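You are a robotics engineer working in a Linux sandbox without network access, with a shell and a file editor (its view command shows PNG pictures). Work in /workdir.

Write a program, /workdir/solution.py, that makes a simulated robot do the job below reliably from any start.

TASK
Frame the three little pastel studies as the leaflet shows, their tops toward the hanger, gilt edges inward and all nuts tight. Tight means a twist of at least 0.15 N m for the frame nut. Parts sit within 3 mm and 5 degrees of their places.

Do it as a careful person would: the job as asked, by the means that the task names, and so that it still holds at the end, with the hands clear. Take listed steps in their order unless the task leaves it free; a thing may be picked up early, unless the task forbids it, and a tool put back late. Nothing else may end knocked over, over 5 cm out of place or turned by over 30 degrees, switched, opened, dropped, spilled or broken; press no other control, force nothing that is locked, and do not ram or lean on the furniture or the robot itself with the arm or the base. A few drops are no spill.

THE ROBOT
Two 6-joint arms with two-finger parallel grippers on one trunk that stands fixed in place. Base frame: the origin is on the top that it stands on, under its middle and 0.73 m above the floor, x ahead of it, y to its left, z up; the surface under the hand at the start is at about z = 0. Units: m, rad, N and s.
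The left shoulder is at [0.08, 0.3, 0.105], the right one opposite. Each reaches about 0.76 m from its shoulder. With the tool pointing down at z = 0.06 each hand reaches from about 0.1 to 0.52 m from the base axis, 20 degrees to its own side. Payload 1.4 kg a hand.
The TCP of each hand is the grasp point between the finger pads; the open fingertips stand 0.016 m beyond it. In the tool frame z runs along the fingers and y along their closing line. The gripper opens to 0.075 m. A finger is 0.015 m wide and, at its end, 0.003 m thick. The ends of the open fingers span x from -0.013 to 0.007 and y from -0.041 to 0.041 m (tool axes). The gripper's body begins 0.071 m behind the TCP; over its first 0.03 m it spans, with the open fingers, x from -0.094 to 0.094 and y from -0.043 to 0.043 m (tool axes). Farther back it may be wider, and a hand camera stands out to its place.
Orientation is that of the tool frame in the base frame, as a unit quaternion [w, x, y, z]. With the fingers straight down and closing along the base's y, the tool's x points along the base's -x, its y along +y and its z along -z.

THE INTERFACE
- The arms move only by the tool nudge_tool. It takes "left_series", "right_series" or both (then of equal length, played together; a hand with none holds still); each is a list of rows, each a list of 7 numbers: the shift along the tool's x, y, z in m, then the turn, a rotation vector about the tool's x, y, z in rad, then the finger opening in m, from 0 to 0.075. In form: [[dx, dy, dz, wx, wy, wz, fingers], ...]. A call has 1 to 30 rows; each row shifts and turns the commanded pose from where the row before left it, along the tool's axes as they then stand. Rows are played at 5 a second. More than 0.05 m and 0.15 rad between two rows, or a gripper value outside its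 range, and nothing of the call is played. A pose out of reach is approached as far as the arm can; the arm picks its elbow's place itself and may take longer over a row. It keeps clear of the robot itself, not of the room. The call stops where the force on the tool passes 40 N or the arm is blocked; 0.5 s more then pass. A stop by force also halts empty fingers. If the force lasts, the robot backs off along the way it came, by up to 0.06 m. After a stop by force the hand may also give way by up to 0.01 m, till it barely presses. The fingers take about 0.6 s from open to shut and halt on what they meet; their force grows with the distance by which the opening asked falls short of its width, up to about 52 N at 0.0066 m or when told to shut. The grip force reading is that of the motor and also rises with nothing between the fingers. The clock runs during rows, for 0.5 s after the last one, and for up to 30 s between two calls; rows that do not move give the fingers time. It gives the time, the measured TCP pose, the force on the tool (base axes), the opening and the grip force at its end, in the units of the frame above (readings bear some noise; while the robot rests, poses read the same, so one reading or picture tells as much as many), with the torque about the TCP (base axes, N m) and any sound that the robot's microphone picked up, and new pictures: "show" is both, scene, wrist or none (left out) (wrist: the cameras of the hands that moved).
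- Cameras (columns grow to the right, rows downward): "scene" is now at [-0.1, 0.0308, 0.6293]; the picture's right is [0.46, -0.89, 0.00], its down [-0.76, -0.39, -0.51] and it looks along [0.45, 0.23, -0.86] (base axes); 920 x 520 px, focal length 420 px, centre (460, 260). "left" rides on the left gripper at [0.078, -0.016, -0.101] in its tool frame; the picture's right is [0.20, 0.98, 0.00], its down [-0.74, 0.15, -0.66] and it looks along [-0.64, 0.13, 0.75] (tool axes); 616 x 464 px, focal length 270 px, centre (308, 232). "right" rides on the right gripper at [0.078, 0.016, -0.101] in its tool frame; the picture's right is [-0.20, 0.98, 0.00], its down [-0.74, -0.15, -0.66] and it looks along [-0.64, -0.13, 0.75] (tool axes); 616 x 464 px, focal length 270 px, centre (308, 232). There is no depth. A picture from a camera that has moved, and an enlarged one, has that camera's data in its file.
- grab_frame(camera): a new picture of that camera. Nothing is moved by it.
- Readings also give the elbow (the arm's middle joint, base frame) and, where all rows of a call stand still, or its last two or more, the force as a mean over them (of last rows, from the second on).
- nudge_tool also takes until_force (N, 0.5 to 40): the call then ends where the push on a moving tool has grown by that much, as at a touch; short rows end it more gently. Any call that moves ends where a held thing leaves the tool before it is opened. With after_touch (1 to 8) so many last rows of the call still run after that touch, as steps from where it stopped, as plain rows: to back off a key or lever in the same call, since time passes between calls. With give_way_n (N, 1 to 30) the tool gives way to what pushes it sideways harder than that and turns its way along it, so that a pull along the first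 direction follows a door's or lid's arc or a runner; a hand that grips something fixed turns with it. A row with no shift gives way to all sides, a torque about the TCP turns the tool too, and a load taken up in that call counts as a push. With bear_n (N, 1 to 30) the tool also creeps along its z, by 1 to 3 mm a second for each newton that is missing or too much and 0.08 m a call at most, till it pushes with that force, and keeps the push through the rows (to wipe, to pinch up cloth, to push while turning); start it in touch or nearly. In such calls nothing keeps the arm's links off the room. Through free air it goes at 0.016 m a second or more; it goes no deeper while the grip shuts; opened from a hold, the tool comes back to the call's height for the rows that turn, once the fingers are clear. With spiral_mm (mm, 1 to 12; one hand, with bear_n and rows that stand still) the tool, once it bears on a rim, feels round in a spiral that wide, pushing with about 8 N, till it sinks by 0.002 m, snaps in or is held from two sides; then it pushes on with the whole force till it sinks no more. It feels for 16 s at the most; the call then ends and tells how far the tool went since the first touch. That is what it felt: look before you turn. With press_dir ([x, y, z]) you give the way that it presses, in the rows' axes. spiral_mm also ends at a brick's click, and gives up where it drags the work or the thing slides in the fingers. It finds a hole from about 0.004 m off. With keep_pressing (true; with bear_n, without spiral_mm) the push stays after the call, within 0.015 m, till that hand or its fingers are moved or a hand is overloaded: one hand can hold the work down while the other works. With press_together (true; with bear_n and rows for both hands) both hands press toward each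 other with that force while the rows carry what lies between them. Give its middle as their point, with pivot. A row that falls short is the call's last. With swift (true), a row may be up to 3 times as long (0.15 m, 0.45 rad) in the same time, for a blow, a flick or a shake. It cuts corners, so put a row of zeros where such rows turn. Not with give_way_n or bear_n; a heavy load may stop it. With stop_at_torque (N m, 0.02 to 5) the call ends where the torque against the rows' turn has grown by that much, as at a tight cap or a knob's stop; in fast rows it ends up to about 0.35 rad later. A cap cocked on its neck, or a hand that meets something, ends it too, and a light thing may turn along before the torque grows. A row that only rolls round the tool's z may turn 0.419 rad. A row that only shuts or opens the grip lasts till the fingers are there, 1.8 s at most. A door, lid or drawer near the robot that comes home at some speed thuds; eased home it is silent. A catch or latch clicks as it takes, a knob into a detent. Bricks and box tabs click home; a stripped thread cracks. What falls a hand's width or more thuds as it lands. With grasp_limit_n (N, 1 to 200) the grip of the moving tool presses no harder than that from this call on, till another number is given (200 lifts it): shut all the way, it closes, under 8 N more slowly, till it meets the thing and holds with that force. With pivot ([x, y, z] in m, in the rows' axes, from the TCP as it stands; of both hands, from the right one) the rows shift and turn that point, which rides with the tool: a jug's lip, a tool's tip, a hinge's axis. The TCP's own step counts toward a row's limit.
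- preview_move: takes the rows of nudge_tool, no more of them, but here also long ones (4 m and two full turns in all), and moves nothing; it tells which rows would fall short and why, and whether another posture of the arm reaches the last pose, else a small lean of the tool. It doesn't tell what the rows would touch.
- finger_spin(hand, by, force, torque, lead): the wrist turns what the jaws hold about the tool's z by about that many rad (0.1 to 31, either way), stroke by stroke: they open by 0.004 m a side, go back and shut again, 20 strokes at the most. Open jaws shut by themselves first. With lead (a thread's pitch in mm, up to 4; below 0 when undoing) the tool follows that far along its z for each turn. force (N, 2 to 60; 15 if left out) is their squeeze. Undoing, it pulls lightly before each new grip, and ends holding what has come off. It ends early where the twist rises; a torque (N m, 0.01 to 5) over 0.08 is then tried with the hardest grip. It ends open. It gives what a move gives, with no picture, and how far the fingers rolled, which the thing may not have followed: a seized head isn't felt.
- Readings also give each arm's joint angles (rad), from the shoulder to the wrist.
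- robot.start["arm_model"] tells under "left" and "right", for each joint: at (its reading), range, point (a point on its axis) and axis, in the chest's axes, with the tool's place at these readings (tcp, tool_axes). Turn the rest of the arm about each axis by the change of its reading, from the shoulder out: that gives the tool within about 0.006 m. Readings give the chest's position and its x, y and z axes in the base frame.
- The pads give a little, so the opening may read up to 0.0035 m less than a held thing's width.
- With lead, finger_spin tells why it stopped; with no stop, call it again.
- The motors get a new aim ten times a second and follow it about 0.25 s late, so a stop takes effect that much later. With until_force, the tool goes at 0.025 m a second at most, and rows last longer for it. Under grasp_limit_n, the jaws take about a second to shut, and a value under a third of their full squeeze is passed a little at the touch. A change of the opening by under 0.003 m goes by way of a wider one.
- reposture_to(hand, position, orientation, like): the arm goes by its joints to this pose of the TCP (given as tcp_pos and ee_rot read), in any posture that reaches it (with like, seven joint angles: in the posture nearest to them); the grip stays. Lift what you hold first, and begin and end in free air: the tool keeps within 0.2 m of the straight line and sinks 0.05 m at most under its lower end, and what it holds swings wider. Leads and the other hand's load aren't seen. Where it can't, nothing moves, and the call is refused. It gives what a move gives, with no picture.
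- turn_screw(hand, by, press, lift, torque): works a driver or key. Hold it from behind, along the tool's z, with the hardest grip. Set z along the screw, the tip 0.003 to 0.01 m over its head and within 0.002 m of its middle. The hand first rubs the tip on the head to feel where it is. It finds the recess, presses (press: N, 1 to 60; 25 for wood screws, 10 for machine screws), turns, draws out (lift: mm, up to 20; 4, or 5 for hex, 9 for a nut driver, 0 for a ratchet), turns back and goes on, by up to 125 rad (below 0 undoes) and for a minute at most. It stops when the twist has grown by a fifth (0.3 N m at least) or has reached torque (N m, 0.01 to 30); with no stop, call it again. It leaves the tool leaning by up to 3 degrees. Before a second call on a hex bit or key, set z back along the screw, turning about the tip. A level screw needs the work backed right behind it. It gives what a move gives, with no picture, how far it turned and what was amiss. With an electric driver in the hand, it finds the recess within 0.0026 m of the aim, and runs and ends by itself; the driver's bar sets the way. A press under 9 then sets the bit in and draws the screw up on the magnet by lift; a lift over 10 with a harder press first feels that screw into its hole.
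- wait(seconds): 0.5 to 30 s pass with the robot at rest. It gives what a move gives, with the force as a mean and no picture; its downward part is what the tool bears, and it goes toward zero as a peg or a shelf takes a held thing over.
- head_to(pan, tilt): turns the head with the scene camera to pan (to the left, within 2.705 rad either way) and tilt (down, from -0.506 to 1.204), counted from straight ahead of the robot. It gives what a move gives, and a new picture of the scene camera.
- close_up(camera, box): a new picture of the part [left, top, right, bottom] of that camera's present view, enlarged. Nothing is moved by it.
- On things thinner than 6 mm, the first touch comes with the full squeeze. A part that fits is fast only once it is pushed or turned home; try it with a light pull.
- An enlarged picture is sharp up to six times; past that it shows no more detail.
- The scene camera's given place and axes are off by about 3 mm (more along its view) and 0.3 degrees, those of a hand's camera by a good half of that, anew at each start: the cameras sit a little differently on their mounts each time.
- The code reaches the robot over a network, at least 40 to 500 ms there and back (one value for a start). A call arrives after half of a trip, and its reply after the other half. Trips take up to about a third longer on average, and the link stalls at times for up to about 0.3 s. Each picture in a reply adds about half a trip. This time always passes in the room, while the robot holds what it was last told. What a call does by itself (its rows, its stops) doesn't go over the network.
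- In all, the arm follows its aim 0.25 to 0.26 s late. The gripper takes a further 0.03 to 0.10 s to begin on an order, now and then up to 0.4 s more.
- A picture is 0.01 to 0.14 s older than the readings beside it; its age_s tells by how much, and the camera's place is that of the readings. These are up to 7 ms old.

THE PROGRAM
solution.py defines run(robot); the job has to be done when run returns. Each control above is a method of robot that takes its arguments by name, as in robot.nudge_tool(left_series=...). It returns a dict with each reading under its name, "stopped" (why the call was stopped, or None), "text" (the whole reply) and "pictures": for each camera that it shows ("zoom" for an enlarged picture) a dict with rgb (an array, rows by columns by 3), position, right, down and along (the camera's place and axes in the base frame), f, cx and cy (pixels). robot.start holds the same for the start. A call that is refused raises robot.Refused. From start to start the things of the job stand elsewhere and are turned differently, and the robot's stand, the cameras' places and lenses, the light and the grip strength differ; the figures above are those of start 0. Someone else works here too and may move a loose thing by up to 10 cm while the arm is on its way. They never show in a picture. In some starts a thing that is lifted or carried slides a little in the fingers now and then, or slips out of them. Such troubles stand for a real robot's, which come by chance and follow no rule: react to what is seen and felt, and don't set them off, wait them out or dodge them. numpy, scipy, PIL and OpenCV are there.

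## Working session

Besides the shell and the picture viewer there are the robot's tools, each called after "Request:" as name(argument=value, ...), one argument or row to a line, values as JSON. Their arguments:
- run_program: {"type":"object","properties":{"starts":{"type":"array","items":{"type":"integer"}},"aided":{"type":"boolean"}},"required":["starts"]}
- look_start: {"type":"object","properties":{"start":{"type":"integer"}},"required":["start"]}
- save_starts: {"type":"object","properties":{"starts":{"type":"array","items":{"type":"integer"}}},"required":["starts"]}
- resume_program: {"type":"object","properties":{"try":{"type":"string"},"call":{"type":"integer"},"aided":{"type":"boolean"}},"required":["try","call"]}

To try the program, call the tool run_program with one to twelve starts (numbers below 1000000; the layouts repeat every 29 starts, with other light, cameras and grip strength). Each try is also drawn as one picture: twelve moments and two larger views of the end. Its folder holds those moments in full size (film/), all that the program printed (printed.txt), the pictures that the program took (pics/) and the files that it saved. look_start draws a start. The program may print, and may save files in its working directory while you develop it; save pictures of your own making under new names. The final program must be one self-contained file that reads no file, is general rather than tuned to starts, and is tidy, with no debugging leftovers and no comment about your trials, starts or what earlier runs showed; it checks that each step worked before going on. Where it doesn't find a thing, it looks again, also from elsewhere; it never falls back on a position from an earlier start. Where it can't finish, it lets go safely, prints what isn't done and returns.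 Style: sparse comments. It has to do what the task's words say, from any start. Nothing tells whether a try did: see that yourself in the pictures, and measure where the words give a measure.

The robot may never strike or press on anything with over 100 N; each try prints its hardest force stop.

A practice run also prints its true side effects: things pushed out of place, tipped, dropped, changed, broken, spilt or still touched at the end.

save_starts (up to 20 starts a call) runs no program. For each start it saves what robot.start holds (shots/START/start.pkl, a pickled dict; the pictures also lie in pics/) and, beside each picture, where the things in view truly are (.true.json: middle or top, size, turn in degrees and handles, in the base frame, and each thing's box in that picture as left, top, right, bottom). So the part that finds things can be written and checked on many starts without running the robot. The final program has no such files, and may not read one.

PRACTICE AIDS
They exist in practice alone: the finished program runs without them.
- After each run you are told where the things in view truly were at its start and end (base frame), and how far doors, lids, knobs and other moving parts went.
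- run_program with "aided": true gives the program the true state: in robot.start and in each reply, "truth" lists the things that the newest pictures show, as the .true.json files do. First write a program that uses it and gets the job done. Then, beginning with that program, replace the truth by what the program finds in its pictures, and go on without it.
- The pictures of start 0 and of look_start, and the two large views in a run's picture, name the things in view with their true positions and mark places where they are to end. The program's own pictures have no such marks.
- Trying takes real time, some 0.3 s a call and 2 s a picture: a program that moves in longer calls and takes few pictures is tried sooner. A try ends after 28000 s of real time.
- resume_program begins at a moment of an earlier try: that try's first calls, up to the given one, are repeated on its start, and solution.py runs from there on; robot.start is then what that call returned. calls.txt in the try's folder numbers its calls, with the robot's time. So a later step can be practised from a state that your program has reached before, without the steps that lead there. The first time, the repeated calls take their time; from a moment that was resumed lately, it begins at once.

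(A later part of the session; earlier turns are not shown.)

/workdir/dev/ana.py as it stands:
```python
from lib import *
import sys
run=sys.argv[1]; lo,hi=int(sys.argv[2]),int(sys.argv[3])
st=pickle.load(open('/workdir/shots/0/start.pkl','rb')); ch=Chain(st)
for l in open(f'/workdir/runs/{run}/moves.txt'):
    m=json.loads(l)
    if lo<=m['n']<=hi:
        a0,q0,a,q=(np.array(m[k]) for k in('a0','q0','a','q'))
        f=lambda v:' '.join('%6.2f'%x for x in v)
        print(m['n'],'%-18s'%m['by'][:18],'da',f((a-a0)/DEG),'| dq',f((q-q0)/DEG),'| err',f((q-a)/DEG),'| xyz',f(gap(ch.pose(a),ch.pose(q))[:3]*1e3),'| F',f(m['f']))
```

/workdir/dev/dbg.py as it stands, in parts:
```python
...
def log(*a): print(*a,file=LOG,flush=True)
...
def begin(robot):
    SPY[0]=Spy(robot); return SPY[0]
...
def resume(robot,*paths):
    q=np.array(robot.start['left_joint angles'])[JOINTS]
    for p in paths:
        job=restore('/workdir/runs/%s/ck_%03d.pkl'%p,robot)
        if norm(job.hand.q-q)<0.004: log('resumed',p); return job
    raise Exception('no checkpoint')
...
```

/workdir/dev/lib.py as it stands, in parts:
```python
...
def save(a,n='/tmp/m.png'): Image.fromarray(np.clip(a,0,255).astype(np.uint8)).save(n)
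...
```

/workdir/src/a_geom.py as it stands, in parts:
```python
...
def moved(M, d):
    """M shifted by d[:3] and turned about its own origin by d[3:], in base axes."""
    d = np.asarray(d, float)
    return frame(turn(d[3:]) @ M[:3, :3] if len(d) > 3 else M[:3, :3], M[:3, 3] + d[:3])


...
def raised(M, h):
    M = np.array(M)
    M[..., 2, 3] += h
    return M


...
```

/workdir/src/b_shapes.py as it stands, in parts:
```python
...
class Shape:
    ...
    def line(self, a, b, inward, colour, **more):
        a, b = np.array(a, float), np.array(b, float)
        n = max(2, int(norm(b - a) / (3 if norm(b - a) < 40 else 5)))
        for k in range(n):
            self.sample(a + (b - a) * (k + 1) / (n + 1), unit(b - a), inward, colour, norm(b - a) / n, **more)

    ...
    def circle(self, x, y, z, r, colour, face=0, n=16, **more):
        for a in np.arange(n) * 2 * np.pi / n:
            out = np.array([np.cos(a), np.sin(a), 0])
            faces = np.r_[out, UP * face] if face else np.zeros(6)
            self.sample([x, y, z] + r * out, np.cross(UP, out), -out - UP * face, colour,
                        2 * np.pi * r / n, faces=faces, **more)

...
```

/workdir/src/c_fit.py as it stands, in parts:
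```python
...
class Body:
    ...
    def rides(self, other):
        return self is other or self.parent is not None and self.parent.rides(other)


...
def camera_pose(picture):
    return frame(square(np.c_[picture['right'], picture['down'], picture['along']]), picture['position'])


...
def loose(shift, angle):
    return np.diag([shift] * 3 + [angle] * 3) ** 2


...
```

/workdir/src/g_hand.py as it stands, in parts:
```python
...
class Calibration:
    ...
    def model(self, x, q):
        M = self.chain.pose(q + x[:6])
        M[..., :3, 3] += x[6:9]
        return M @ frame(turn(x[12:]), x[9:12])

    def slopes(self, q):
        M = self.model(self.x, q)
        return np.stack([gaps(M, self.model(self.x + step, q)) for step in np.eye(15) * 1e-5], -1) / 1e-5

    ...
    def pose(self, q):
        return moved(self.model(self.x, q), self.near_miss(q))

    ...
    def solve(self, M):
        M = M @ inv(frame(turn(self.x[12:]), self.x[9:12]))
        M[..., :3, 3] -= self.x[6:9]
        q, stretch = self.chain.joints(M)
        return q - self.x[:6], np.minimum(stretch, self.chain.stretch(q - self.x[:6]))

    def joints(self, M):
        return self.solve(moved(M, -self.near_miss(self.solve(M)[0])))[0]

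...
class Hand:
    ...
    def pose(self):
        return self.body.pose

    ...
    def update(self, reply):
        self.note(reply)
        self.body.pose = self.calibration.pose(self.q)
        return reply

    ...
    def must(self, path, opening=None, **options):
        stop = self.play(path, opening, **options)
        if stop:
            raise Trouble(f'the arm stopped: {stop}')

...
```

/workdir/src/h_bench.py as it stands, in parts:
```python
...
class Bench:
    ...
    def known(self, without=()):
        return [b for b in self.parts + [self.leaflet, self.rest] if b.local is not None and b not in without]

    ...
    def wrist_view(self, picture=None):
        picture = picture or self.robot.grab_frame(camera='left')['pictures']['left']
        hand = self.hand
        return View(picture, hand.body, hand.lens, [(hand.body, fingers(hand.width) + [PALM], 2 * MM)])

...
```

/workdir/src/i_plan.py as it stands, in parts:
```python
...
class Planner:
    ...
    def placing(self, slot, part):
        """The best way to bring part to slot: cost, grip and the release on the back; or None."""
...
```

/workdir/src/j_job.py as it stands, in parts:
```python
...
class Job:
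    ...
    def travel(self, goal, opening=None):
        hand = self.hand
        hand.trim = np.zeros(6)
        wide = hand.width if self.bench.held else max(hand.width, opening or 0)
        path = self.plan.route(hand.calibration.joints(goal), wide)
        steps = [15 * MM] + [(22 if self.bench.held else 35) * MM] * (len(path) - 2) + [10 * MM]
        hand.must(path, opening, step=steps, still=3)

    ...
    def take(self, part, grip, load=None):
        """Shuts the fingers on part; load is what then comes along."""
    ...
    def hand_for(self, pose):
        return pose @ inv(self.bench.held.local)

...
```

Request:
resume_program(
  try="013_start6",
  call=120,
  aided=true,
)

```text
start 6: the program ran to its end; ended at 262 s after 118 calls; force stops 0; side effects: pf long spacer1 is still touched; picture: runs/017_start6/film.png
truly, at the start (base frame, m): frame back middle [0.519, 0.138, 0.039], turned 178.0 degrees; little hill study middle [0.412, 0.295, 0.017], turned 178.0 degrees; little birch study middle [0.568, 0.289, 0.017], turned 178.0 degrees; little pear study middle [0.49, 0.292, 0.017], turned 178.0 degrees; long spacer middle [0.755, 0.298, 0.018], turned 178.0 degrees; short spacer middle [0.224, 0.08, 0.018], turned -92.0 degrees; long moulding middle [0.339, 0.141, 0.016], turned -92.0 degrees; short moulding middle [0.231, 0.25, 0.016], turned -92.0 degrees; long spacer middle [0.753, 0.25, 0.018], turned 178.0 degrees; short spacer middle [0.169, 0.082, 0.018], turned -92.0 degrees; long moulding middle [0.283, 0.143, 0.016], turned -92.0 degrees; short moulding middle [0.176, 0.252, 0.016], turned -92.0 degrees; glazing sheet middle [0.765, 0.025, 0.036], turned -92.0 degrees; frame nut middle [0.766, 0.2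, 0.016], turned 178.0 degrees; frame nut middle [0.706, 0.202, 0.016], turned 178.0 degrees; frame nut middle [0.345, 0.316, 0.016], turned 178.0 degrees
truly, at the end (base frame, m): frame back middle [0.524, 0.137, 0.039], turned 177.0 degrees; little hill study middle [0.598, 0.145, 0.026], turned 177.0 degrees; little birch study middle [0.524, 0.148, 0.026], turned 177.0 degrees; little pear study middle [0.452, 0.153, 0.026], turned 177.0 degrees; long spacer middle [0.755, 0.298, 0.018], turned 178.0 degrees; short spacer middle [0.224, 0.08, 0.018], turned -92.0 degrees; long moulding middle [0.339, 0.141, 0.016], turned -92.0 degrees; short moulding middle [0.231, 0.25, 0.016], turned -92.0 degrees; long spacer middle [0.527, 0.22, 0.084], turned 177.0 degrees; short spacer middle [0.169, 0.082, 0.018], turned -92.0 degrees; long moulding middle [0.283, 0.143, 0.016], turned -92.0 degrees; short moulding middle [0.176, 0.252, 0.016], turned -92.0 degrees; glazing sheet middle [0.765, 0.025, 0.036], turned -92.0 degrees; frame nut middle [0.766, 0.2, 0.016], turned 178.0 degrees; frame nut middle [0.706, 0.202, 0.016], turned 178.0 degrees; frame nut middle [0.345, 0.316, 0.016], turned 178.0 degrees
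```

```bash
cd /workdir && grep -v '^ fit\|^      ' runs/017_start6/log.txt | sed "s/('long spacer', \[0.755[^)]*), //" | cut -c1-200
```

```text
resumed ('013_start6', 120)
around long spacer [-0.5 -0.4 0.1 | -0.05 0.04 -0.07]
grip long spacer 0.019 [-0.6 -0.1 0.5 | -0.06 -0.02 -0.07]
hover [[11.2, 0.3, 39.9], [11.7, 1.3, 24.6]]
  truth [('long spacer', [0.532, 0.219, 0.108], 178.0, 3)]
CHECKPOINT 133 hover t=0 pics 6
   read    [[5.3, -1.0, 16.8], [5.5, -1.1, 8.4]]
0 plain 0 aligned [[-4.6, 2.4, 0.8], [-4.6, 1.8, 0.7]]
   settled [[-4.0, 1.9, -0.2], [-4.0, 1.8, 3.9]] [ 0.45  2.39  0.96  1.2  -0.25  0.29]
   read    [[-3.4, 1.7, -0.3], [-3.4, 1.0, 2.1]] [ 5.4 -0.7 12.6]
   seen    [[-6.1, 2.7, 1.2], [-6.2, 1.1, 2.2]] 0.910086780584675
  truth [('long spacer', [0.517, 0.22, 0.078], 178.0, 2)]
   read    [[-0.4, 0.2, 3.6], [-0.4, 0.8, 3.7]]
1 wig 3 aligned [[-1.5, -2.1, -0.0], [-1.4, -1.1, 0.2]]
   settled [[-0.0, -1.6, 2.7], [-0.0, -0.7, 2.7]] [ 0.04 -0.1  -0.39 -2.08  0.07  0.14]
   read    [[4.0, -1.7, -3.4], [4.0, -1.0, -6.6]] [-1.2  0.5 -1. ]
   seen    [[-1.8, -0.1, -2.2], [-1.8, -2.0, -6.3]] 0.9046439858260453
  truth [('long spacer', [0.528, 0.216, 0.072], 177.0, 2)]
   read    [[-0.8, 0.1, 3.7], [-0.8, 0.2, 3.7]]
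2 wig 4.5 aligned [[-1.3, 1.1, 3.1], [-1.4, -0.1, 4.0]]
   settled [[-0.9, -0.1, 4.0], [-0.9, -0.0, 4.2]] [ 0.32  0.17 -1.13  0.62  0.45  0.12]
   read    [[-0.9, -1.1, 1.9], [-0.9, -1.0, 1.9]] [0.  0.1 2. ]
   seen    [[-1.0, -2.1, 2.2], [-1.0, -1.2, 2.9]] 0.9096912263286557
  truth [('long spacer', [0.53, 0.215, 0.078], 177.0, 2)]
   read    [[2.2, -0.5, 10.1], [2.2, -0.3, 6.8]]
3 plain 0 aligned [[2.2, -0.7, 10.1], [2.2, -0.7, 7.0]]
   settled [[-0.7, -0.1, 3.1], [-0.7, -0.1, 3.3]] [ 0.16 -0.38 -0.12  0.03  0.71  0.08]
   read    [[-1.9, -0.0, -2.4], [-2.0, -0.5, -2.3]] [-1.4 -0.1 -1.2]
   seen    [[-2.1, -0.7, -2.1], [-2.1, -0.5, -1.5]] 0.898264699991434
  truth [('long spacer', [0.529, 0.217, 0.073], 177.0, 1)]
   read    [[-0.3, 0.6, 3.5], [-0.3, 0.4, 4.0]]
4 wig 3 aligned [[-0.8, 1.4, 2.6], [-0.8, 0.7, 3.5]]
   settled [[0.8, 0.1, 5.1], [0.8, -0.3, 3.8]] [ 0.18  0.05 -0.63  0.21  0.32  0.08]
   read    [[1.1, 0.3, 3.7], [1.1, -0.1, 0.4]] [0.7 0.1 1.7]
   seen    [[2.1, 0.3, 3.9], [2.1, 0.2, 3.0]] 0.9160374857309861
  truth [('long spacer', [0.532, 0.218, 0.078], 177.0, 1)]
   read    [[-0.3, 0.4, 3.6], [-0.3, 0.1, 4.6]]
5 wig 4.5 aligned [[-0.9, 0.9, 3.0], [-0.9, 0.5, 3.4]]
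   settled [[0.5, -0.8, 7.5], [0.6, -0.8, 5.9]] [ 0.21  0.2  -0.48  0.26  0.39  0.05]
   read    [[3.4, -0.8, 5.3], [3.5, -0.7, -0.5]] [ 3.8 -1.4  2.7]
   seen    [[3.9, -1.7, 4.8], [3.9, -1.7, 2.9]] 0.9143087819816391
  truth [('long spacer', [0.534, 0.216, 0.078], 177.0, 2)]
   read    [[0.0, -0.3, 4.6], [0.0, -0.3, 4.4]]
6 wig 4.5 aligned [[0.3, -1.0, 4.6], [0.4, -0.3, 3.7]]
   settled [[-1.8, -1.2, 4.2], [-1.7, -0.1, 4.6]] [-0.06  0.04 -0.14  0.54  0.07  0.19]
   read    [[-1.4, -0.8, -2.4], [-1.3, -0.5, -0.9]] [ 4.9 -1.4  1.2]
   seen    [[-1.9, -1.2, -2.3], [-1.9, -1.0, -1.3]] 0.9057129271062258
  truth [('long spacer', [0.529, 0.217, 0.073], 177.0, 1)]
   read    [[0.6, -0.1, 4.1], [0.5, -0.4, 3.8]]
7 wig 6 aligned [[0.5, 0.3, 3.8], [0.5, -0.0, 3.5]]
   settled [[0.5, 0.5, 3.9], [0.5, -0.0, 3.6]] [ 0.24 -0.49  0.42  0.07  0.78 -0.13]
   read    [[-2.4, 1.1, 4.4], [-2.3, 1.4, 1.3]] [-3.1  0.6  1.1]
   seen    [[-1.8, 1.7, 4.6], [-1.8, 1.9, 3.1]] 0.8993770854152059
  truth [('long spacer', [0.529, 0.22, 0.078], 177.0, 2)]
```

```bash
cd /workdir && grep -A3 'fit#13[0-9]\|fit#14[0-2]' runs/017_start6/log.txt | cut -c1-190 | head -24; cd dev; python3 ana.py 017_start6 128 150; grep -h '^M' ../runs/015_start6/log.txt ../runs/014_start6/log.txt | cut -c1-220 | head -30; sed -n 128,142p ../runs/017_start6/calls.txt
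```

```text
 fit#133 look reach 22 bbac:0.59/101 lspa:0.53/14 hhil:0.67/65 bbir:0.61/76 ppea:0.79/16 ggla:0.32/11
      hand moved [-0.2 -0.6 16.0 | 0.27 -1.61 -0.63] sd [0.3 0.3 0.4 | 0.14 0.14 0.12] [515.5 224.9 122.6 | yaw -2.92 lean 164.02]
 fit#133 look reach 4 bbac:0.87/358 lspa:0.65/91 lspa:0.56/14 hhil:0.79/142 bbir:0.74/154 ppea:0.93/93 ggla:0.80/38 nnut:0.72/27 nnut:0.83/25
      hand moved [-0.6 -0.8 -0.2 | 0.14 -0.25 0.36] sd [0.2 0.2 0.4 | 0.14 0.12 0.10] [514.9 224.2 122.4 | yaw -1.48 lean 163.78]
      back moved [-0.1 -0.0 0.0 | 0.00 0.00 -0.02] sd [0.1 0.0 0.0 | 0.00 0.00 0.03] [520.5 154.2 9.0 | yaw -2.20 lean 0.01]
      long spacer moved [0.1 -0.0 0.0 | -0.09 -0.07 0.09] sd [0.4 0.2 0.4 | 0.29 0.25 0.13] [520.5 222.9 101.0 | yaw 177.64 lean 1.47]
 fit#133 look reach 22 bbac:0.95/94 lspa:1.00/17 hhil:0.87/69 bbir:0.93/69 ggla:0.80/16
      hand moved [13.6 0.9 -2.4 | -0.89 -1.47 0.52] sd [0.2 0.2 0.3 | 0.09 0.10 0.08] [528.5 225.1 120.0 | yaw -6.35 lean 162.26]
 fit#133 look reach 30 bbac:0.98/354 lspa:0.86/91 lspa:1.00/17 hhil:0.88/147 bbir:0.87/147 ppea:0.96/77 ggla:0.93/43 nnut:0.72/27 nnut:0.83/25
      hand moved [0.3 0.6 0.3 | -0.12 0.19 -0.19] sd [0.2 0.2 0.3 | 0.09 0.09 0.07] [528.8 225.7 120.2 | yaw -7.40 lean 162.44]
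      back moved [-0.0 0.0 0.0 | 0.00 0.00 -0.00] sd [0.1 0.0 0.0 | 0.00 0.00 0.03] [520.5 154.2 9.0 | yaw -2.20 lean 0.01]
      long spacer moved [-0.3 -1.1 2.2 | -1.41 -0.74 -0.43] sd [1.5 0.6 1.4 | 1.31 1.14 0.37] [534.5 222.9 101.2 | yaw 177.49 lean 4.14]
--
 fit#140 look reach 22 bbac:0.94/102 hhil:0.82/54 bbir:0.82/76 ppea:0.93/27 ggla:0.74/12
      hand moved [-8.5 2.5 -11.3 | 0.48 2.55 0.07] sd [0.2 0.2 0.3 | 0.12 0.09 0.08] [514.8 225.6 89.5 | yaw 10.36 lean 166.52]
 fit#140 look reach 4 bbac:0.98/320 lspa:0.90/91 hhil:0.85/133 bbir:0.85/154 ppea:0.94/105 ggla:0.92/39 nnut:0.71/22 nnut:0.83/24
      hand moved [-0.3 0.3 0.0 | -0.11 0.03 0.00] sd [0.2 0.1 0.3 | 0.11 0.07 0.07] [514.5 225.9 89.5 | yaw 9.41 lean 166.55]
      back moved [-0.2 -0.0 -0.0 | -0.00 0.00 -0.02] sd [0.1 0.0 0.0 | 0.00 0.00 0.03] [520.3 154.1 9.0 | yaw -2.22 lean 0.01]
      long spacer moved [-0.5 0.1 -0.3 | -0.07 -0.69 0.04] sd [0.3 0.2 0.3 | 0.29 0.20 0.13] [518.3 224.2 69.7 | yaw 177.91 lean 0.14]
130 go/run             da  -0.03   0.07  -2.94   2.83  -0.04  -0.05 | dq  -0.03   0.32  -3.48   3.05  -0.01  -0.03 | err   0.03  -0.15   0.13  -0.06  -0.09  -0.07 | xyz  -0.17  -0.46   0.67 | F   2.50  -0.20  -0.80
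131 travel/run         da   7.19 -15.17  11.61   3.77   1.78   6.83 | dq   6.79 -15.24  11.34   4.59   1.37   6.66 | err  -0.38  -0.23  -0.14   0.76  -0.50  -0.25 | xyz  -2.34   2.33   1.78 | F  -2.60   1.00  -0.60
134 settle/run         da   0.73   0.78   3.79  -0.35   1.42   0.68 | dq   0.96   0.33   3.07  -1.68   1.86   0.80 | err  -0.14  -0.68  -0.86  -0.57  -0.05  -0.13 | xyz   5.91  -0.16  10.03 | F   4.30   0.70   4.70
135 settle/run         da   0.09   0.37   1.02  -0.14   0.03   0.08 | dq   0.06  -0.07   0.43  -0.35  -0.03   0.06 | err  -0.17  -1.12  -1.45  -0.78  -0.12  -0.15 | xyz   9.33  -0.92  16.50 | F  -3.20   0.80   3.40
136 settle/run         da   0.05   0.43   0.56   0.27   0.05   0.04 | dq  -0.30  -0.34   0.73  -0.63  -0.14  -0.07 | err  -0.52  -1.88  -1.28  -1.68  -0.31  -0.26 | xyz  13.14   0.65  21.93 | F  -6.60   0.80   3.00
137 settle/run         da   0.23   0.63   0.12   0.64   0.14   0.08 | dq   0.24   0.25  -0.36   0.28   0.12   0.01 | err  -0.51  -2.26  -1.76  -2.05  -0.33  -0.34 | xyz  16.80  -0.29  27.20 | F   3.20  -0.50   9.60
138 settle/run         da   0.09   0.48   0.34   0.48   0.07   0.08 | dq   0.12   0.01   0.14   0.02   0.06   0.12 | err  -0.48  -2.74  -1.95  -2.50  -0.34  -0.30 | xyz  19.78  -1.28  31.71 | F  -1.60   1.10   7.80
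141 settle/run         da   0.18   1.22  -3.39   1.41   0.12   0.03 | dq   0.28   1.69  -3.01   2.46   0.63  -0.01 | err  -0.38  -2.27  -1.57  -1.45   0.17  -0.33 | xyz  13.53   0.84  25.92 | F  10.50  -1.20  11.40
142 settle/run         da  -0.05  -0.09  -0.13  -0.45  -0.29   0.02 | dq  -0.10  -0.24   0.48  -0.36  -0.22   0.13 | err  -0.43  -2.42  -0.96  -1.36   0.24  -0.22 | xyz  10.91   1.94  24.12 | F  -4.30   1.90   3.90
143 settle/run         da   0.01   0.05  -0.42  -0.23  -0.16  -0.06 | dq  -0.03   0.09  -0.23   0.14  -0.07  -0.14 | err  -0.46  -2.39  -0.77  -0.99   0.33  -0.31 | xyz   8.69   3.10  22.84 | F  -1.10   0.50   5.50
144 go/run             da   0.03  -0.22   2.14  -2.51  -0.12   0.03 | dq   0.04  -0.35   0.79  -0.84   0.01   0.15 | err  -0.45  -2.52  -2.12   0.69   0.46  -0.19 | xyz   7.52   3.59  29.72 | F   5.40  -0.70  12.60
147 go/run             da  -0.15   1.67  -6.47   5.03  -0.40  -0.29 | dq  -0.01   2.38  -4.32   3.66  -0.00  -0.01 | err  -0.32  -1.81   0.03  -0.68   0.86   0.09 | xyz   4.10   4.21  14.41 | F  -5.70   1.60   1.60
148 settle/run         da  -0.44  -2.61   0.56  -2.49   0.25  -0.28 | dq  -0.47  -0.26  -0.15  -0.04  -0.50  -0.18 | err  -0.35   0.53  -0.68   1.78   0.10   0.19 | xyz  -4.20   3.96  -1.93 | F  12.00  -2.90   5.10
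149 settle/run         da   0.21  -0.39   0.99  -1.57  -0.06  -0.11 | dq   0.31  -0.62   0.99  -0.84   0.08  -0.14 | err  -0.24   0.30  -0.69   2.51   0.25   0.16 | xyz  -7.23   4.27  -0.75 | F   5.50   0.30   3.60
150 settle/run         da   0.02   0.01   0.17  -0.87  -0.11  -0.03 | dq  -0.03   0.14  -0.40  -0.08  -0.22  -0.09 | err  -0.30   0.43  -1.25   3.30   0.14   0.10 | xyz  -8.35   4.70   0.44 | F  10.70  -1.70   4.90
M t0 q [11.3 33.7 64.3 59.3 92.3  7.3] true-read [-0.05  0.12 -3.61  0.15  0.16 -0.03] [14.1 2.1 14.2 | -0.37 -3.85 -1.01] sup 0.90 F [12.  -3.3  3.4] [0.12 0.1  0.12]
M t1 q [11.4 33.7 63.8 59.2 92.4  7.4] true-read [-0.19  0.44 -0.58  0.27 -0.07 -0.18] [3.2 4.7 -2.6 | 0.05 -0.39 -1.07] sup 0.89 F [ 8.  -1.9  2.9] [ 0.01  0.1  -0.01]
M t2 q [11.4 33.6 63.8 59.2 92.4  7.4] true-read [-0.2   0.44 -0.57  0.27 -0.09 -0.16] [3.2 4.7 -2.6 | 0.03 -0.39 -1.05] sup 0.88 F [ 8.  -1.5  4.2] [0.03 0.07 0.01]
M t3 q [11.4 33.7 63.9 59.2 92.4  7.4] true-read [-0.21  0.42 -0.55  0.25 -0.11 -0.18] [3.2 4.8 -2.6 | 0.02 -0.40 -1.06] sup 0.89 F [ 7.5 -0.5  2.8] [ 0.02  0.12 -0.03]
M z0.020 q [11.4 34.1 58.7 63.6 92.1  7.4] true-read [-0.14  0.44 -0.66  0.29  0.01 -0.19] [3.3 4.4 -2.2 | 0.12 -0.46 -1.08] sup 0.90 F [-4.9  1.1 -3.8] [ 0.   -0.07 -0.01]
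M z0.005 q [11.2 34.3 62.7 60.3 92.1  7.3] true-read [ 0.02  0.5  -0.63  0.34 -0.04 -0.12] [2.9 3.2 -2.9 | 0.08 -0.32 -1.21] sup 0.88 F [13.4 -3.2  3.7] [0.01 0.11 0.06]
M z0.030 q [11.1 34.8 54.7 66.5 92.1  7.3] true-read [ 0.05  0.56 -1.02  0.55 -0.01 -0.18] [2.9 2.8 -1.5 | 0.11 -0.40 -1.20] sup 0.92 F [-8.3  1.7 -3.8] [ 0.03 -0.1   0.03]
M z0.000 q [11.3 35.1 62.7 60.2 92.2  7.4] true-read [-0.13  0.45 -0.5   0.22 -0.15 -0.19] [3.0 4.1 -3.1 | -0.02 -0.34 -1.16] sup 0.88 F [ 4.8 -1.5  1.9] [0.04 0.08 0.04]
M first q [  5.2   4.8 114.1  28.1  92.4   1.8] true-read [ 0.07  0.19 -0.34  0.33 -0.02 -0.09] sup 0.93 F [-4.  0. -3.] [-0.01 -0.13  0.02]
M gripped q [ 4.5 47.6 56.2 52.2 91.2  0.6] true-read [ 0.09 -0.41  0.4   0.14  0.03  0.03] sup 0.94 F [-4.7  0.1  0.4] [ 0.01 -0.02  0.02]
M lifted q [ 4.5 47.7 53.3 54.8 91.3  0.7] true-read [ 0.06 -0.55  0.73 -0.11  0.    0.02] sup 0.94 F [-5.8  0.1 -1.9] [-0.02 -0.07  0.04]
M over q [11.3 35.  57.6 64.3 92.6  7.2] true-read [-0.17  0.6  -0.83  0.42 -0.01 -0.05] sup 0.90 F [2.6 0.3 1.2] [ 0.02  0.03 -0.05]
M over1 q [11.3 35.  57.7 64.3 92.6  7.3] true-read [-0.16  0.58 -0.82  0.4  -0.05 -0.11] sup 0.90 F [ 3.5 -0.5  0.4] [-0.03  0.02 -0.05]
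M over2 q [11.3 35.  57.6 64.3 92.6  7.3] true-read [-0.17  0.59 -0.86  0.44 -0.05 -0.1 ] sup 0.90 F [ 3.4 -0.2  1. ] [ 0.    0.   -0.04]
M pitch-5 q [11.7 28.5 67.4 55.5 93.6  7.5] true-read [-0.12  0.63 -1.05  0.52  0.05 -0.07] sup 0.90 F [5.1 0.4 2.2] [-0.04  0.03  0.02]
M pitch-10 q [12.3 23.3 76.8 47.3 94.8  7.5] true-read [-0.16  0.51 -0.68  0.16 -0.01  0.01] sup 0.90 F [ 2.6 -0.5  0.9] [-0.05 -0.01  0.03]
M pitch-5 q [12.  28.  68.3 54.8 94.3  7.6] true-read [ 0.03  0.69 -1.22  0.58 -0.03 -0.2 ] sup 0.90 F [-1.6 -0.3 -1. ] [ 0.01 -0.07 -0.02]
M pitch0 q [11.5 34.2 58.2 63.4 93.1  7.5] true-read [-0.06  0.69 -1.23  0.68 -0.1  -0.2 ] sup 0.91 F [-2.9  0.7 -1.9] [ 0.   -0.06 -0.01]
M pitch5 q [11.1 41.  46.5 72.9 92.1  7.4] true-read [ 0.06 -0.06  0.25 -0.08  0.   -0.13] sup 0.91 F [-11.7   2.2  -5.8] [ 0.01 -0.13  0.03]
M pitch10 q [11.  49.1 31.4 61.5 91.4  7.4] true-read [-0.72  2.44 -4.63  4.46 -2.43 -1.81] sup 0.45 F [-21.6   3.9  -7.1] [-0.03 -0.47  0.04]
128 143.5 s grab_frame
129 143.6 s close_up
130 145.1 s nudge_tool
131 148.2 s nudge_tool
132 148.3 s grab_frame
133 148.4 s close_up
134 150.7 s nudge_tool
135 151.4 s nudge_tool
136 152.3 s nudge_tool
137 153.1 s nudge_tool
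138 153.9 s nudge_tool
139 153.9 s grab_frame
140 154.0 s close_up
141 155.6 s nudge_tool
142 156.4 s nudge_tool
```

```bash
cd /workdir && cat > solution.py <<'E'
import sys; sys.path.insert(0,'/workdir/dev')
from dbg import *
def series(job,tag,waits):
    b=job.bench; h=b.hand; cal=h.calibration; pics=[]
    for w in waits:
        if w: r=b.robot.wait(seconds=w)
        r=b.robot.grab_frame(camera='left'); pics.append((r.get('clock'),r['pictures']['left']))
    for t,pic in pics:
        v=b.wrist_view(pic); q0=h.chain.joints(camera_pose(pic)@inv(h.lens))[0]
        h.body.pose=cal.model(cal.x,q0); J=cal.slopes(q0)[:,:6]; D=loose(2*MM,0.5*DEG)+J@np.diag(np.array([.5,1,2.5,1.5,1,1])*DEG)**2@J.T
        ps=[p for p in b.parts if not p.rides(h.body)]
        fit([v],ps,b.known(),{h.body:D},35*MM,8000)
        q=cal.solve(h.pose)[0]; sup=sum(p.support*p.seen for p in ps)/sum(p.seen for p in ps)
        log('M',tag,t,'q-aim',((q0-h.aim)/DEG).round(2)[1:4],'true-read',((q-q0)/DEG).round(2)[1:4],'sup %.2f'%sup)
    h.body.pose=cal.pose(h.q)
def run(robot):
    robot=begin(robot); job=resume(robot,('013_start6',120),('013_start14',153),('013_start0',124)); b=job.bench; h=b.hand; cal=h.calibration
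    slot=job.slots[4]; part=min((p for p in b.parts if p.shape is LONG_SPACER),key=lambda p:p.pose[0,3])
    c,grip,place=job.plan.placing(slot,part)
    job.take(part,grip); h.go([raised(h.pose,12*MM)],step=8*MM); home=raised(h.pose,60*MM)
    at=lambda hh,d=np.zeros(6): job.hand_for(moved(raised(b.back.pose@place,slot.entry+hh*MM),d))
    job.travel(at(14)); series(job,'travel',[0,0,0,0,0.5,0.5,1])
    for step in (10,20,35):
        h.go([home],step=20*MM,still=2); series(job,'home',[0])
        h.go([at(14)],step=step*MM); series(job,'step%d'%step,[0,0,0,0.5,0.5])
    for step in (4,10,20):
        h.go([at(54)],step=20*MM,still=2); series(job,'up',[0])
        h.go([at(14)],step=step*MM); series(job,'down%d'%step,[0,0,0.5,0.5])
E
```

```text
(no output)
```

Request:
resume_program(
  try="013_start6",
  call=120,
)

```text
start 6: the program ran to its end; ended at 194 s after 78 calls; force stops 0; side effects: pf long spacer1 is still touched; picture: runs/018_start6/film.png
truly, at the start (base frame, m): frame back middle [0.519, 0.138, 0.039], turned 178.0 degrees; little hill study middle [0.412, 0.295, 0.017], turned 178.0 degrees; little birch study middle [0.568, 0.289, 0.017], turned 178.0 degrees; little pear study middle [0.49, 0.292, 0.017], turned 178.0 degrees; long spacer middle [0.755, 0.298, 0.018], turned 178.0 degrees; short spacer middle [0.224, 0.08, 0.018], turned -92.0 degrees; long moulding middle [0.339, 0.141, 0.016], turned -92.0 degrees; short moulding middle [0.231, 0.25, 0.016], turned -92.0 degrees; long spacer middle [0.753, 0.25, 0.018], turned 178.0 degrees; short spacer middle [0.169, 0.082, 0.018], turned -92.0 degrees; long moulding middle [0.283, 0.143, 0.016], turned -92.0 degrees; short moulding middle [0.176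, 0.252, 0.016], turned -92.0 degrees; glazing sheet middle [0.765, 0.025, 0.036], turned -92.0 degrees; frame nut middle [0.766, 0.2, 0.016], turned 178.0 degrees; frame nut middle [0.706, 0.202, 0.016], turned 178.0 degrees; frame nut middle [0.345, 0.316, 0.016], turned 178.0 degrees
truly, at the end (base frame, m): frame back middle [0.518, 0.133, 0.039], turned 178.0 degrees; little hill study middle [0.592, 0.142, 0.026], turned 178.0 degrees; little birch study middle [0.518, 0.144, 0.026], turned 178.0 degrees; little pear study middle [0.445, 0.147, 0.026], turned 178.0 degrees; long spacer middle [0.755, 0.298, 0.018], turned 178.0 degrees; short spacer middle [0.224, 0.08, 0.018], turned -92.0 degrees; long moulding middle [0.339, 0.141, 0.016], turned -92.0 degrees; short moulding middle [0.231, 0.25, 0.016], turned -92.0 degrees; long spacer middle [0.523, 0.219, 0.087], turned 178.0 degrees; short spacer middle [0.169, 0.082, 0.018], turned -92.0 degrees; long moulding middle [0.283, 0.143, 0.016], turned -92.0 degrees; short moulding middle [0.176, 0.252, 0.016], turned -92.0 degrees; glazing sheet middle [0.765, 0.025, 0.036], turned -92.0 degrees; frame nut middle [0.766, 0.2, 0.016], turned 178.0 degrees; frame nut middle [0.706, 0.202, 0.016], turned 178.0 degrees; frame nut middle [0.345, 0.316, 0.016], turned 178.0 degrees
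```

```bash
cd /workdir && grep '^M' runs/018_start6/log.txt | cut -c1-200
```

```text
M travel None q-aim [ 1.61 -0.66  1.24] true-read [ 0.24 -1.99 -0.13] sup 0.90
M travel None q-aim [ 1.6  -0.63  1.2 ] true-read [ 0.29 -1.7  -0.09] sup 0.89
M travel None q-aim [ 1.6  -0.63  1.2 ] true-read [ 0.39 -1.25 -0.07] sup 0.89
M travel None q-aim [ 1.59 -0.64  1.14] true-read [ 0.46 -0.75  0.01] sup 0.89
M travel None q-aim [ 1.36 -0.46  0.73] true-read [ 0.5  -0.33  0.03] sup 0.89
M travel None q-aim [ 1.35 -0.42  0.69] true-read [ 0.51 -0.36  0.05] sup 0.89
M travel None q-aim [ 1.32 -0.37  0.67] true-read [ 0.52 -0.37  0.04] sup 0.89
M home None q-aim [ -2.98   3.97 -10.21] true-read [-3.81  6.56 -0.36] sup 0.43
M step10 None q-aim [ 2.34 -2.13  2.05] true-read [ 1.63 -5.18  1.84] sup 0.89
M step10 None q-aim [ 2.86 -2.18  2.25] true-read [ 1.21 -5.06  1.55] sup 0.89
M step10 None q-aim [ 3.49 -2.24  2.44] true-read [ 0.66 -4.59  1.05] sup 0.89
M step10 None q-aim [ 0.88 -1.36  1.3 ] true-read [ 0.51 -0.69  0.32] sup 0.89
M step10 None q-aim [ 0.86 -1.32  1.3 ] true-read [ 0.54 -0.72  0.33] sup 0.89
M home None q-aim [-2.8   5.24 -9.92] true-read [-1.02  5.03 -0.2 ] sup 0.42
M step20 None q-aim [ 1.42 -0.25  0.88] true-read [ 5.59 -6.58  5.04] sup 0.89
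M step20 None q-aim [ 1.96 -0.7   1.31] true-read [ 4.97 -6.09  4.59] sup 0.88
M step20 None q-aim [ 2.54 -0.88  1.4 ] true-read [ 4.46 -5.76  4.21] sup 0.89
M step20 None q-aim [ 2.15 -0.94  0.71] true-read [ 0.14 -1.77 -0.06] sup 0.89
M step20 None q-aim [ 2.02 -0.65  0.3 ] true-read [ 0.33 -0.06 -0.12] sup 0.88
M home None q-aim [ -4.56   6.58 -10.17] true-read [-0.91  4.72 -0.16] sup 0.46
M step35 None q-aim [ 1.1  -0.25  0.83] true-read [ 6.48 -6.57  5.97] sup 0.87
M step35 None q-aim [ 1.61 -0.64  1.38] true-read [ 6.01 -6.21  5.45] sup 0.87
M step35 None q-aim [ 1.93 -0.78  1.65] true-read [ 5.5  -5.81  5.01] sup 0.87
M step35 None q-aim [ 2.06 -0.52  1.72] true-read [ 0.56 -2.19  0.23] sup 0.89
M step35 None q-aim [ 1.59 -0.13  0.78] true-read [ 0.52 -0.31 -0.07] sup 0.88
M up None q-aim [-0.91  1.63 -0.95] true-read [ 0.34 -0.09 -0.35] sup 0.88
M down4 None q-aim [ 0.66 -0.13  0.15] true-read [ 0.59 -0.71  0.25] sup 0.88
M down4 None q-aim [ 0.67 -0.11  0.14] true-read [ 0.56 -0.67  0.19] sup 0.88
M down4 None q-aim [ 0.65 -0.08  0.14] true-read [ 0.57 -0.69  0.2 ] sup 0.88
M down4 None q-aim [ 0.65 -0.09  0.14] true-read [ 0.55 -0.64  0.17] sup 0.88
M up None q-aim [-0.6   1.42 -1.03] true-read [ 0.28  0.04 -0.43] sup 0.88
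M down10 None q-aim [0.55 0.08 0.27] true-read [ 0.59 -0.62  0.14] sup 0.88
M down10 None q-aim [0.57 0.08 0.27] true-read [ 0.58 -0.64  0.15] sup 0.88
M down10 None q-aim [0.57 0.07 0.27] true-read [ 0.59 -0.64  0.13] sup 0.89
M down10 None q-aim [0.54 0.12 0.25] true-read [ 0.55 -0.57  0.09] sup 0.88
M up None q-aim [-0.5   0.8  -0.65] true-read [ 0.15  0.31 -0.6 ] sup 0.88
M down20 None q-aim [0.4  0.26 0.08] true-read [ 0.64 -0.71  0.19] sup 0.89
M down20 None q-aim [0.41 0.29 0.07] true-read [ 0.62 -0.74  0.2 ] sup 0.89
M down20 None q-aim [0.43 0.27 0.09] true-read [ 0.59 -0.7   0.18] sup 0.89
M down20 None q-aim [0.43 0.27 0.09] true-read [ 0.59 -0.71  0.17] sup 0.89
```

```bash
cd /workdir && cat > dev/t_g.py <<'E'
from lib import *
rows=[]
for f in glob.glob('/workdir/runs/01[0-8]_*/moves.txt'):
    for l in open(f):
        m=json.loads(l)
        if m['by'].startswith('settle') and not ('017' in f and m['n']<156) and '016' not in f: rows.append([m[k] for k in('a0','q0','a','q')])
R=np.array(rows)/DEG; print(R.shape)
a0,q0,a,q=R.transpose(1,0,2)
W=400; im=np.full((2*W,3*W,3),255,np.uint8)
for j in range(6):
    ox,oy=j%3*W+W//2,j//3*W+W//2; k=W/2/2.5
    for g in np.arange(-2,2.1,.5):
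        c=(0,0,0) if g==0 else (220,220,220)
        cv2.line(im,(int(ox+g*k),oy-W//2+10),(int(ox+g*k),oy+W//2-10),c); cv2.line(im,(ox-W//2+10,int(oy+g*k)),(ox+W//2-10,int(oy+g*k)),c)
    cv2.putText(im,'J%d dq vs (aim-q0)'%(j+1),(ox-190,oy-180),0,0.5,(0,0,0))
    for e0,d,da in zip((a-q0)[:,j],(q-q0)[:,j],(a-a0)[:,j]):
        if abs(e0)<2.5 and abs(d)<2.5: cv2.circle(im,(int(ox+e0*k),int(oy-d*k)),2,(255,0,0) if da>0 else (0,0,255),-1)
save(im)
E
cd dev && python3 t_g.py
```

```text
(209, 4, 6)
```

View /tmp/m.png

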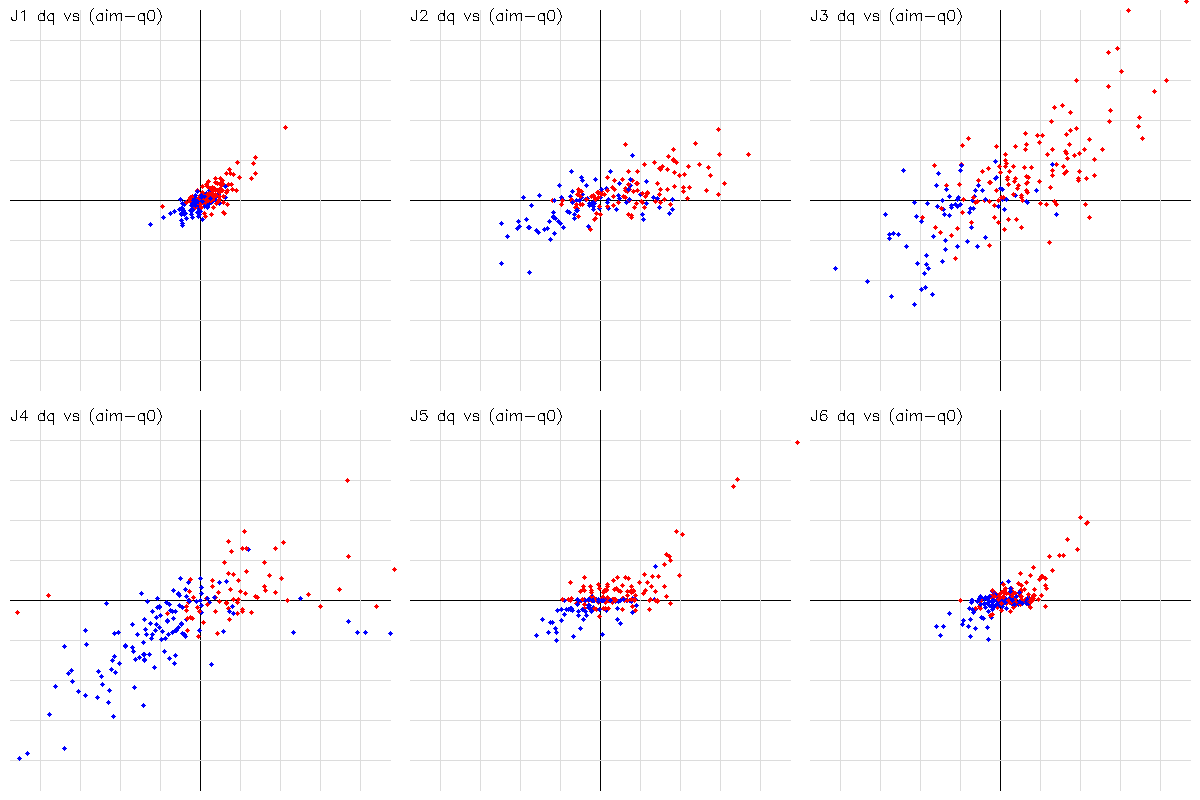

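```bash
cd /workdir && cat > solution.py <<'E'
import sys; sys.path.insert(0,'/workdir/dev')
from dbg import *
def run(robot):
    robot=begin(robot); job=resume(robot,('013_start6',120)); b=job.bench; h=b.hand; cal=h.calibration
    q=np.array([11.3,33,57,66,92,7])*DEG
    h.must([q],step=15*MM,still=10)
    f=lambda v:' '.join('%6.2f'%x for x in v)
    def rec(tag): log('%-10s'%tag,'aim',f((h.aim-q)/DEG),'| q',f((h.q-q)/DEG),'| F',f(h.force))
    rec('start')
    for k in range(3): h.update(robot.wait(seconds=0.5)); rec('wait')
    for k in range(3): h.must([],still=1); rec('still')
    for j,amp in ((1,0.25),(2,0.25),(3,0.25),(0,0.1),(4,0.2),(5,0.15)):
        for s in [1]*6+[-1]*6:
            h.must([h.aim+np.eye(6)[j]*s*amp*DEG]); rec('J%d'%(j+1))
        h.update(robot.wait(seconds=0.5)); rec('wait')
    for s in (1,-1,1,-1,1,-1):
        h.must([h.aim+np.eye(6)[1]*s*1.2*DEG],step=2.5*MM); rec('J2big')
E
```

```text
(no output)
```

Request:
resume_program(
  try="013_start6",
  call=120,
)

```text
start 6: the program ran to its end; ended at 217 s after 91 calls; force stops 0; side effects: none; picture: runs/019_start6/film.png
truly, at the start (base frame, m): frame back middle [0.519, 0.138, 0.039], turned 178.0 degrees; little hill study middle [0.412, 0.295, 0.017], turned 178.0 degrees; little birch study middle [0.568, 0.289, 0.017], turned 178.0 degrees; little pear study middle [0.49, 0.292, 0.017], turned 178.0 degrees; long spacer middle [0.755, 0.298, 0.018], turned 178.0 degrees; short spacer middle [0.224, 0.08, 0.018], turned -92.0 degrees; long moulding middle [0.339, 0.141, 0.016], turned -92.0 degrees; short moulding middle [0.231, 0.25, 0.016], turned -92.0 degrees; long spacer middle [0.753, 0.25, 0.018], turned 178.0 degrees; short spacer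 middle [0.169, 0.082, 0.018], turned -92.0 degrees; long moulding middle [0.283, 0.143, 0.016], turned -92.0 degrees; short moulding middle [0.176, 0.252, 0.016], turned -92.0 degrees; glazing sheet middle [0.765, 0.025, 0.036], turned -92.0 degrees; frame nut middle [0.766, 0.2, 0.016], turned 178.0 degrees; frame nut middle [0.706, 0.202, 0.016], turned 178.0 degrees; frame nut middle [0.345, 0.316, 0.016], turned 178.0 degrees
truly, at the end (base frame, m): frame back middle [0.519, 0.138, 0.039], turned 178.0 degrees; little hill study middle [0.593, 0.146, 0.026], turned 178.0 degrees; little birch study middle [0.519, 0.149, 0.026], turned 178.0 degrees; little pear study middle [0.446, 0.153, 0.026], turned 178.0 degrees; long spacer middle [0.755, 0.298, 0.018], turned 178.0 degrees; short spacer middle [0.224, 0.08, 0.018], turned -92.0 degrees; long moulding middle [0.339, 0.141, 0.016], turned -92.0 degrees; short moulding middle [0.231, 0.25, 0.016], turned -92.0 degrees; long spacer middle [0.581, 0.268, 0.018], turned 178.0 degrees; short spacer middle [0.169, 0.082, 0.018], turned -92.0 degrees; long moulding middle [0.283, 0.143, 0.016], turned -92.0 degrees; short moulding middle [0.176, 0.252, 0.016], turned -92.0 degrees; glazing sheet middle [0.765, 0.025, 0.036], turned -92.0 degrees; frame nut middle [0.766, 0.2, 0.016], turned 178.0 degrees; frame nut middle [0.706, 0.202, 0.016], turned 178.0 degrees; frame nut middle [0.345, 0.316, 0.016], turned 178.0 degrees
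```

```bash
cd /workdir && cat runs/019_start6/log.txt | sed 's/aim.*| q/q/; s/  */ /g' | cut -c1-200
```

```text
resumed ('013_start6', 120)
start q -0.26 -0.48 0.89 -0.74 -0.08 -0.49 | F -2.90 0.40 -1.20
wait q -0.26 -0.47 0.86 -0.71 -0.08 -0.49 | F -3.60 1.00 -1.50
wait q -0.26 -0.47 0.86 -0.72 -0.13 -0.60 | F -2.40 0.80 -1.00
wait q -0.25 -0.47 0.85 -0.72 -0.13 -0.59 | F -3.40 0.80 -1.40
still q -0.25 -0.47 0.85 -0.72 -0.13 -0.59 | F -3.50 0.20 -2.00
still q -0.25 -0.43 0.77 -0.67 -0.13 -0.59 | F -2.70 1.00 -1.50
still q -0.25 -0.43 0.77 -0.67 -0.13 -0.59 | F -2.40 0.50 -1.60
J2 q -0.29 -0.22 0.36 -0.52 -0.10 -0.52 | F -0.80 0.40 0.30
J2 q -0.30 0.28 0.10 -0.20 -0.33 -0.52 | F -12.90 2.60 -5.40
J2 q -0.30 0.28 0.24 -0.34 -0.21 -0.52 | F -3.30 1.80 -1.80
J2 q -0.36 0.42 0.11 -0.23 -0.35 -0.58 | F -2.00 -0.10 0.70
J2 q -0.33 0.97 -0.09 0.17 -0.40 -0.56 | F -4.20 1.10 -1.70
J2 q -0.33 1.06 0.15 -0.10 -0.40 -0.56 | F -4.90 1.30 -2.70
J2 q -0.34 1.43 -0.45 0.12 -0.40 -0.56 | F -4.10 0.30 -2.20
J2 q -0.26 1.27 -0.41 0.02 -0.31 -0.38 | F 2.50 -0.20 0.70
J2 q -0.28 1.24 -0.35 0.10 -0.32 -0.39 | F 0.20 -0.40 1.00
J2 q -0.35 0.78 0.11 -0.18 -0.40 -0.57 | F 4.30 -0.90 1.90
J2 q -0.33 0.68 0.14 -0.05 -0.40 -0.56 | F -5.70 0.60 -4.70
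J2 q -0.37 0.40 0.20 -0.01 -0.37 -0.48 | F -6.10 1.50 -4.20
wait q -0.38 0.41 0.14 0.05 -0.37 -0.49 | F -0.30 -0.50 -1.50
J3 q -0.30 0.32 0.37 0.01 -0.38 -0.41 | F 6.50 -1.10 2.90
J3 q -0.22 -0.08 0.33 0.22 -0.34 -0.44 | F 10.80 -1.40 4.90
J3 q -0.20 0.12 0.53 0.18 -0.33 -0.42 | F 6.70 -1.50 2.70
J3 q -0.21 0.02 1.38 -0.23 -0.39 -0.32 | F 2.50 -0.20 -0.50
J3 q -0.31 -0.06 1.52 -0.12 -0.39 -0.14 | F -9.60 1.50 -5.40
J3 q -0.35 -0.03 1.81 0.01 -0.36 -0.06 | F -12.00 2.70 -6.20
J3 q -0.35 -0.03 0.79 0.34 -0.35 -0.17 | F 11.20 -2.10 4.70
J3 q -0.32 -0.14 1.09 0.16 -0.33 -0.14 | F -5.20 1.50 -5.20
J3 q -0.14 0.05 0.67 0.09 -0.22 -0.02 | F -0.70 0.60 -0.50
J3 q -0.31 -0.08 0.49 0.06 -0.33 -0.14 | F 4.20 -1.90 1.20
J3 q -0.22 -0.09 0.42 0.03 -0.34 -0.04 | F -3.50 1.40 -2.70
J3 q -0.18 0.20 -0.10 0.15 -0.23 -0.05 | F 2.30 -0.60 1.60
wait q -0.16 0.20 -0.08 0.12 -0.23 -0.04 | F 2.30 0.00 0.80
J4 q -0.16 0.07 0.25 -0.02 -0.23 -0.04 | F 1.30 0.40 2.90
J4 q -0.11 0.10 0.43 0.00 -0.20 0.01 | F 2.70 -0.60 1.60
J4 q -0.21 -0.10 0.96 0.07 -0.22 -0.15 | F 2.80 -0.60 2.30
J4 q -0.19 -0.21 0.72 0.54 -0.21 -0.01 | F -1.70 0.60 -1.30
J4 q -0.12 -0.41 1.23 0.68 -0.21 -0.00 | F -12.00 2.70 -7.10
J4 q -0.22 -0.45 0.92 0.75 -0.22 -0.15 | F 0.40 0.50 -0.80
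J4 q -0.22 -0.45 0.92 0.75 -0.22 -0.15 | F -0.60 0.70 -0.50
J4 q -0.33 -0.10 -0.34 1.26 -0.22 -0.15 | F 9.00 -2.00 5.00
J4 q -0.21 -0.21 0.31 0.71 -0.22 -0.14 | F -6.20 1.60 -2.60
J4 q -0.13 0.09 -0.61 0.93 -0.21 -0.01 | F 10.60 -2.10 4.80
J4 q -0.25 0.20 -0.72 0.76 -0.24 -0.19 | F 0.40 -0.30 0.40
J4 q -0.19 0.09 -0.22 0.32 -0.21 -0.01 | F 2.50 0.00 1.30
wait q -0.19 0.08 -0.18 0.29 -0.21 -0.01 | F 2.20 -0.90 0.70
J1 q -0.14 0.10 -0.18 0.28 -0.22 -0.02 | F 1.60 -0.20 1.90
J1 q -0.12 0.16 -0.19 0.34 -0.21 -0.01 | F -12.90 3.30 -5.10
J1 q -0.11 0.16 -0.38 0.36 -0.72 -0.17 | F 6.80 -1.50 3.30
J1 q -0.08 0.21 -0.42 0.39 -0.64 -0.24 | F 1.50 -0.40 1.70
J1 q 0.02 0.16 -0.12 0.15 -0.60 -0.09 | F 0.10 -0.70 2.60
J1 q 0.27 -0.01 0.46 -0.14 -0.39 -0.13 | F 11.60 -2.10 4.80
J1 q 0.24 0.19 0.27 0.08 -0.38 -0.10 | F 4.90 -0.50 3.20
J1 q 0.20 0.22 0.30 0.07 -0.39 -0.14 | F 1.10 -0.40 -0.30
J1 q 0.16 0.11 0.42 0.01 -0.36 -0.13 | F 2.00 -0.20 0.00
J1 q 0.06 -0.10 0.80 -0.28 -0.40 -0.22 | F 0.60 -0.80 -1.30
J1 q 0.01 -0.02 0.66 -0.16 -0.37 -0.27 | F 0.70 0.20 -1.10
J1 q -0.14 -0.12 0.76 -0.34 -0.33 -0.02 | F 11.60 -2.60 5.20
wait q -0.08 0.15 0.35 0.03 -0.24 -0.07 | F 2.00 -0.40 1.10
J5 q -0.08 0.15 0.35 0.03 -0.24 -0.07 | F 2.20 -0.90 -0.20
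J5 q -0.08 -0.08 0.76 -0.32 -0.24 -0.07 | F -0.10 0.40 -0.20
J5 q -0.24 0.05 0.29 -0.15 -0.23 -0.17 | F -1.40 -0.20 -2.50
J5 q -0.18 -0.00 0.39 -0.20 0.19 -0.12 | F 6.40 -0.90 3.60
J5 q -0.15 -0.02 0.52 -0.31 0.18 -0.15 | F 2.00 -1.30 0.70
J5 q -0.10 -0.00 0.53 -0.23 0.83 0.13 | F -2.40 -0.40 -1.90
J5 q 0.02 0.01 0.13 -0.01 0.72 0.02 | F -7.50 1.40 -4.90
J5 q -0.12 -0.08 0.41 -0.37 0.42 -0.00 | F 3.30 0.00 1.20
J5 q -0.09 -0.12 0.62 -0.32 0.49 0.03 | F -1.60 0.20 -0.90
J5 q -0.16 -0.05 0.44 -0.21 0.18 -0.04 | F -2.30 -0.10 -1.50
J5 q -0.14 -0.15 0.42 -0.32 0.18 -0.03 | F -2.20 1.30 -1.30
J5 q 0.03 -0.04 0.27 -0.15 0.32 0.14 | F -1.80 0.20 -1.60
wait q 0.03 -0.03 0.23 -0.13 0.32 0.14 | F -0.70 0.90 -0.90
J6 q -0.11 0.08 0.26 -0.20 0.08 0.12 | F -0.10 0.10 -0.40
J6 q -0.11 0.05 0.27 -0.19 0.08 0.12 | F 1.10 0.70 0.00
J6 q -0.11 0.05 0.27 -0.19 0.08 0.12 | F 2.00 1.00 0.20
J6 q -0.09 -0.24 0.64 -0.44 0.09 0.54 | F -1.90 1.30 -2.10
J6 q -0.09 -0.23 0.61 -0.41 0.09 0.54 | F -1.30 0.00 -1.30
J6 q -0.09 -0.20 0.52 -0.37 0.09 0.54 | F -0.80 0.40 -0.30
J6 q -0.09 -0.20 0.52 -0.37 0.09 0.54 | F -1.00 -0.20 -0.70
J6 q -0.09 -0.20 0.52 -0.37 0.09 0.54 | F -1.10 -0.40 -0.40
J6 q -0.09 -0.20 0.52 -0.37 0.09 0.54 | F -0.50 -0.60 -0.60
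J6 q -0.02 0.06 0.07 -0.12 -0.21 0.21 | F -12.40 2.90 -7.00
J6 q -0.19 0.06 -0.08 -0.08 -0.33 0.21 | F -2.50 0.70 -1.10
J6 q -0.15 0.06 -0.13 -0.03 -0.34 0.19 | F -8.20 1.50 -5.50
wait q -0.19 -0.10 0.10 -0.22 -0.33 0.21 | F -0.10 -1.40 -0.40
J2big q -0.11 0.73 0.43 -0.28 -0.32 0.12 | F -3.30 0.00 -1.90
J2big q -0.11 0.39 0.23 -0.09 -0.32 0.12 | F -9.00 2.00 -5.90
J2big q -0.26 1.16 0.11 -0.16 -0.37 0.02 | F 13.10 -2.90 4.00
J2big q -0.18 0.41 0.39 0.02 -0.32 0.11 | F -2.10 -0.30 -1.80
J2big q -0.31 0.57 0.56 -0.14 -0.39 -0.02 | F -5.40 1.70 -2.70
J2big q -0.15 0.51 0.24 -0.15 -0.31 0.14 | F 2.70 0.20 0.90
```

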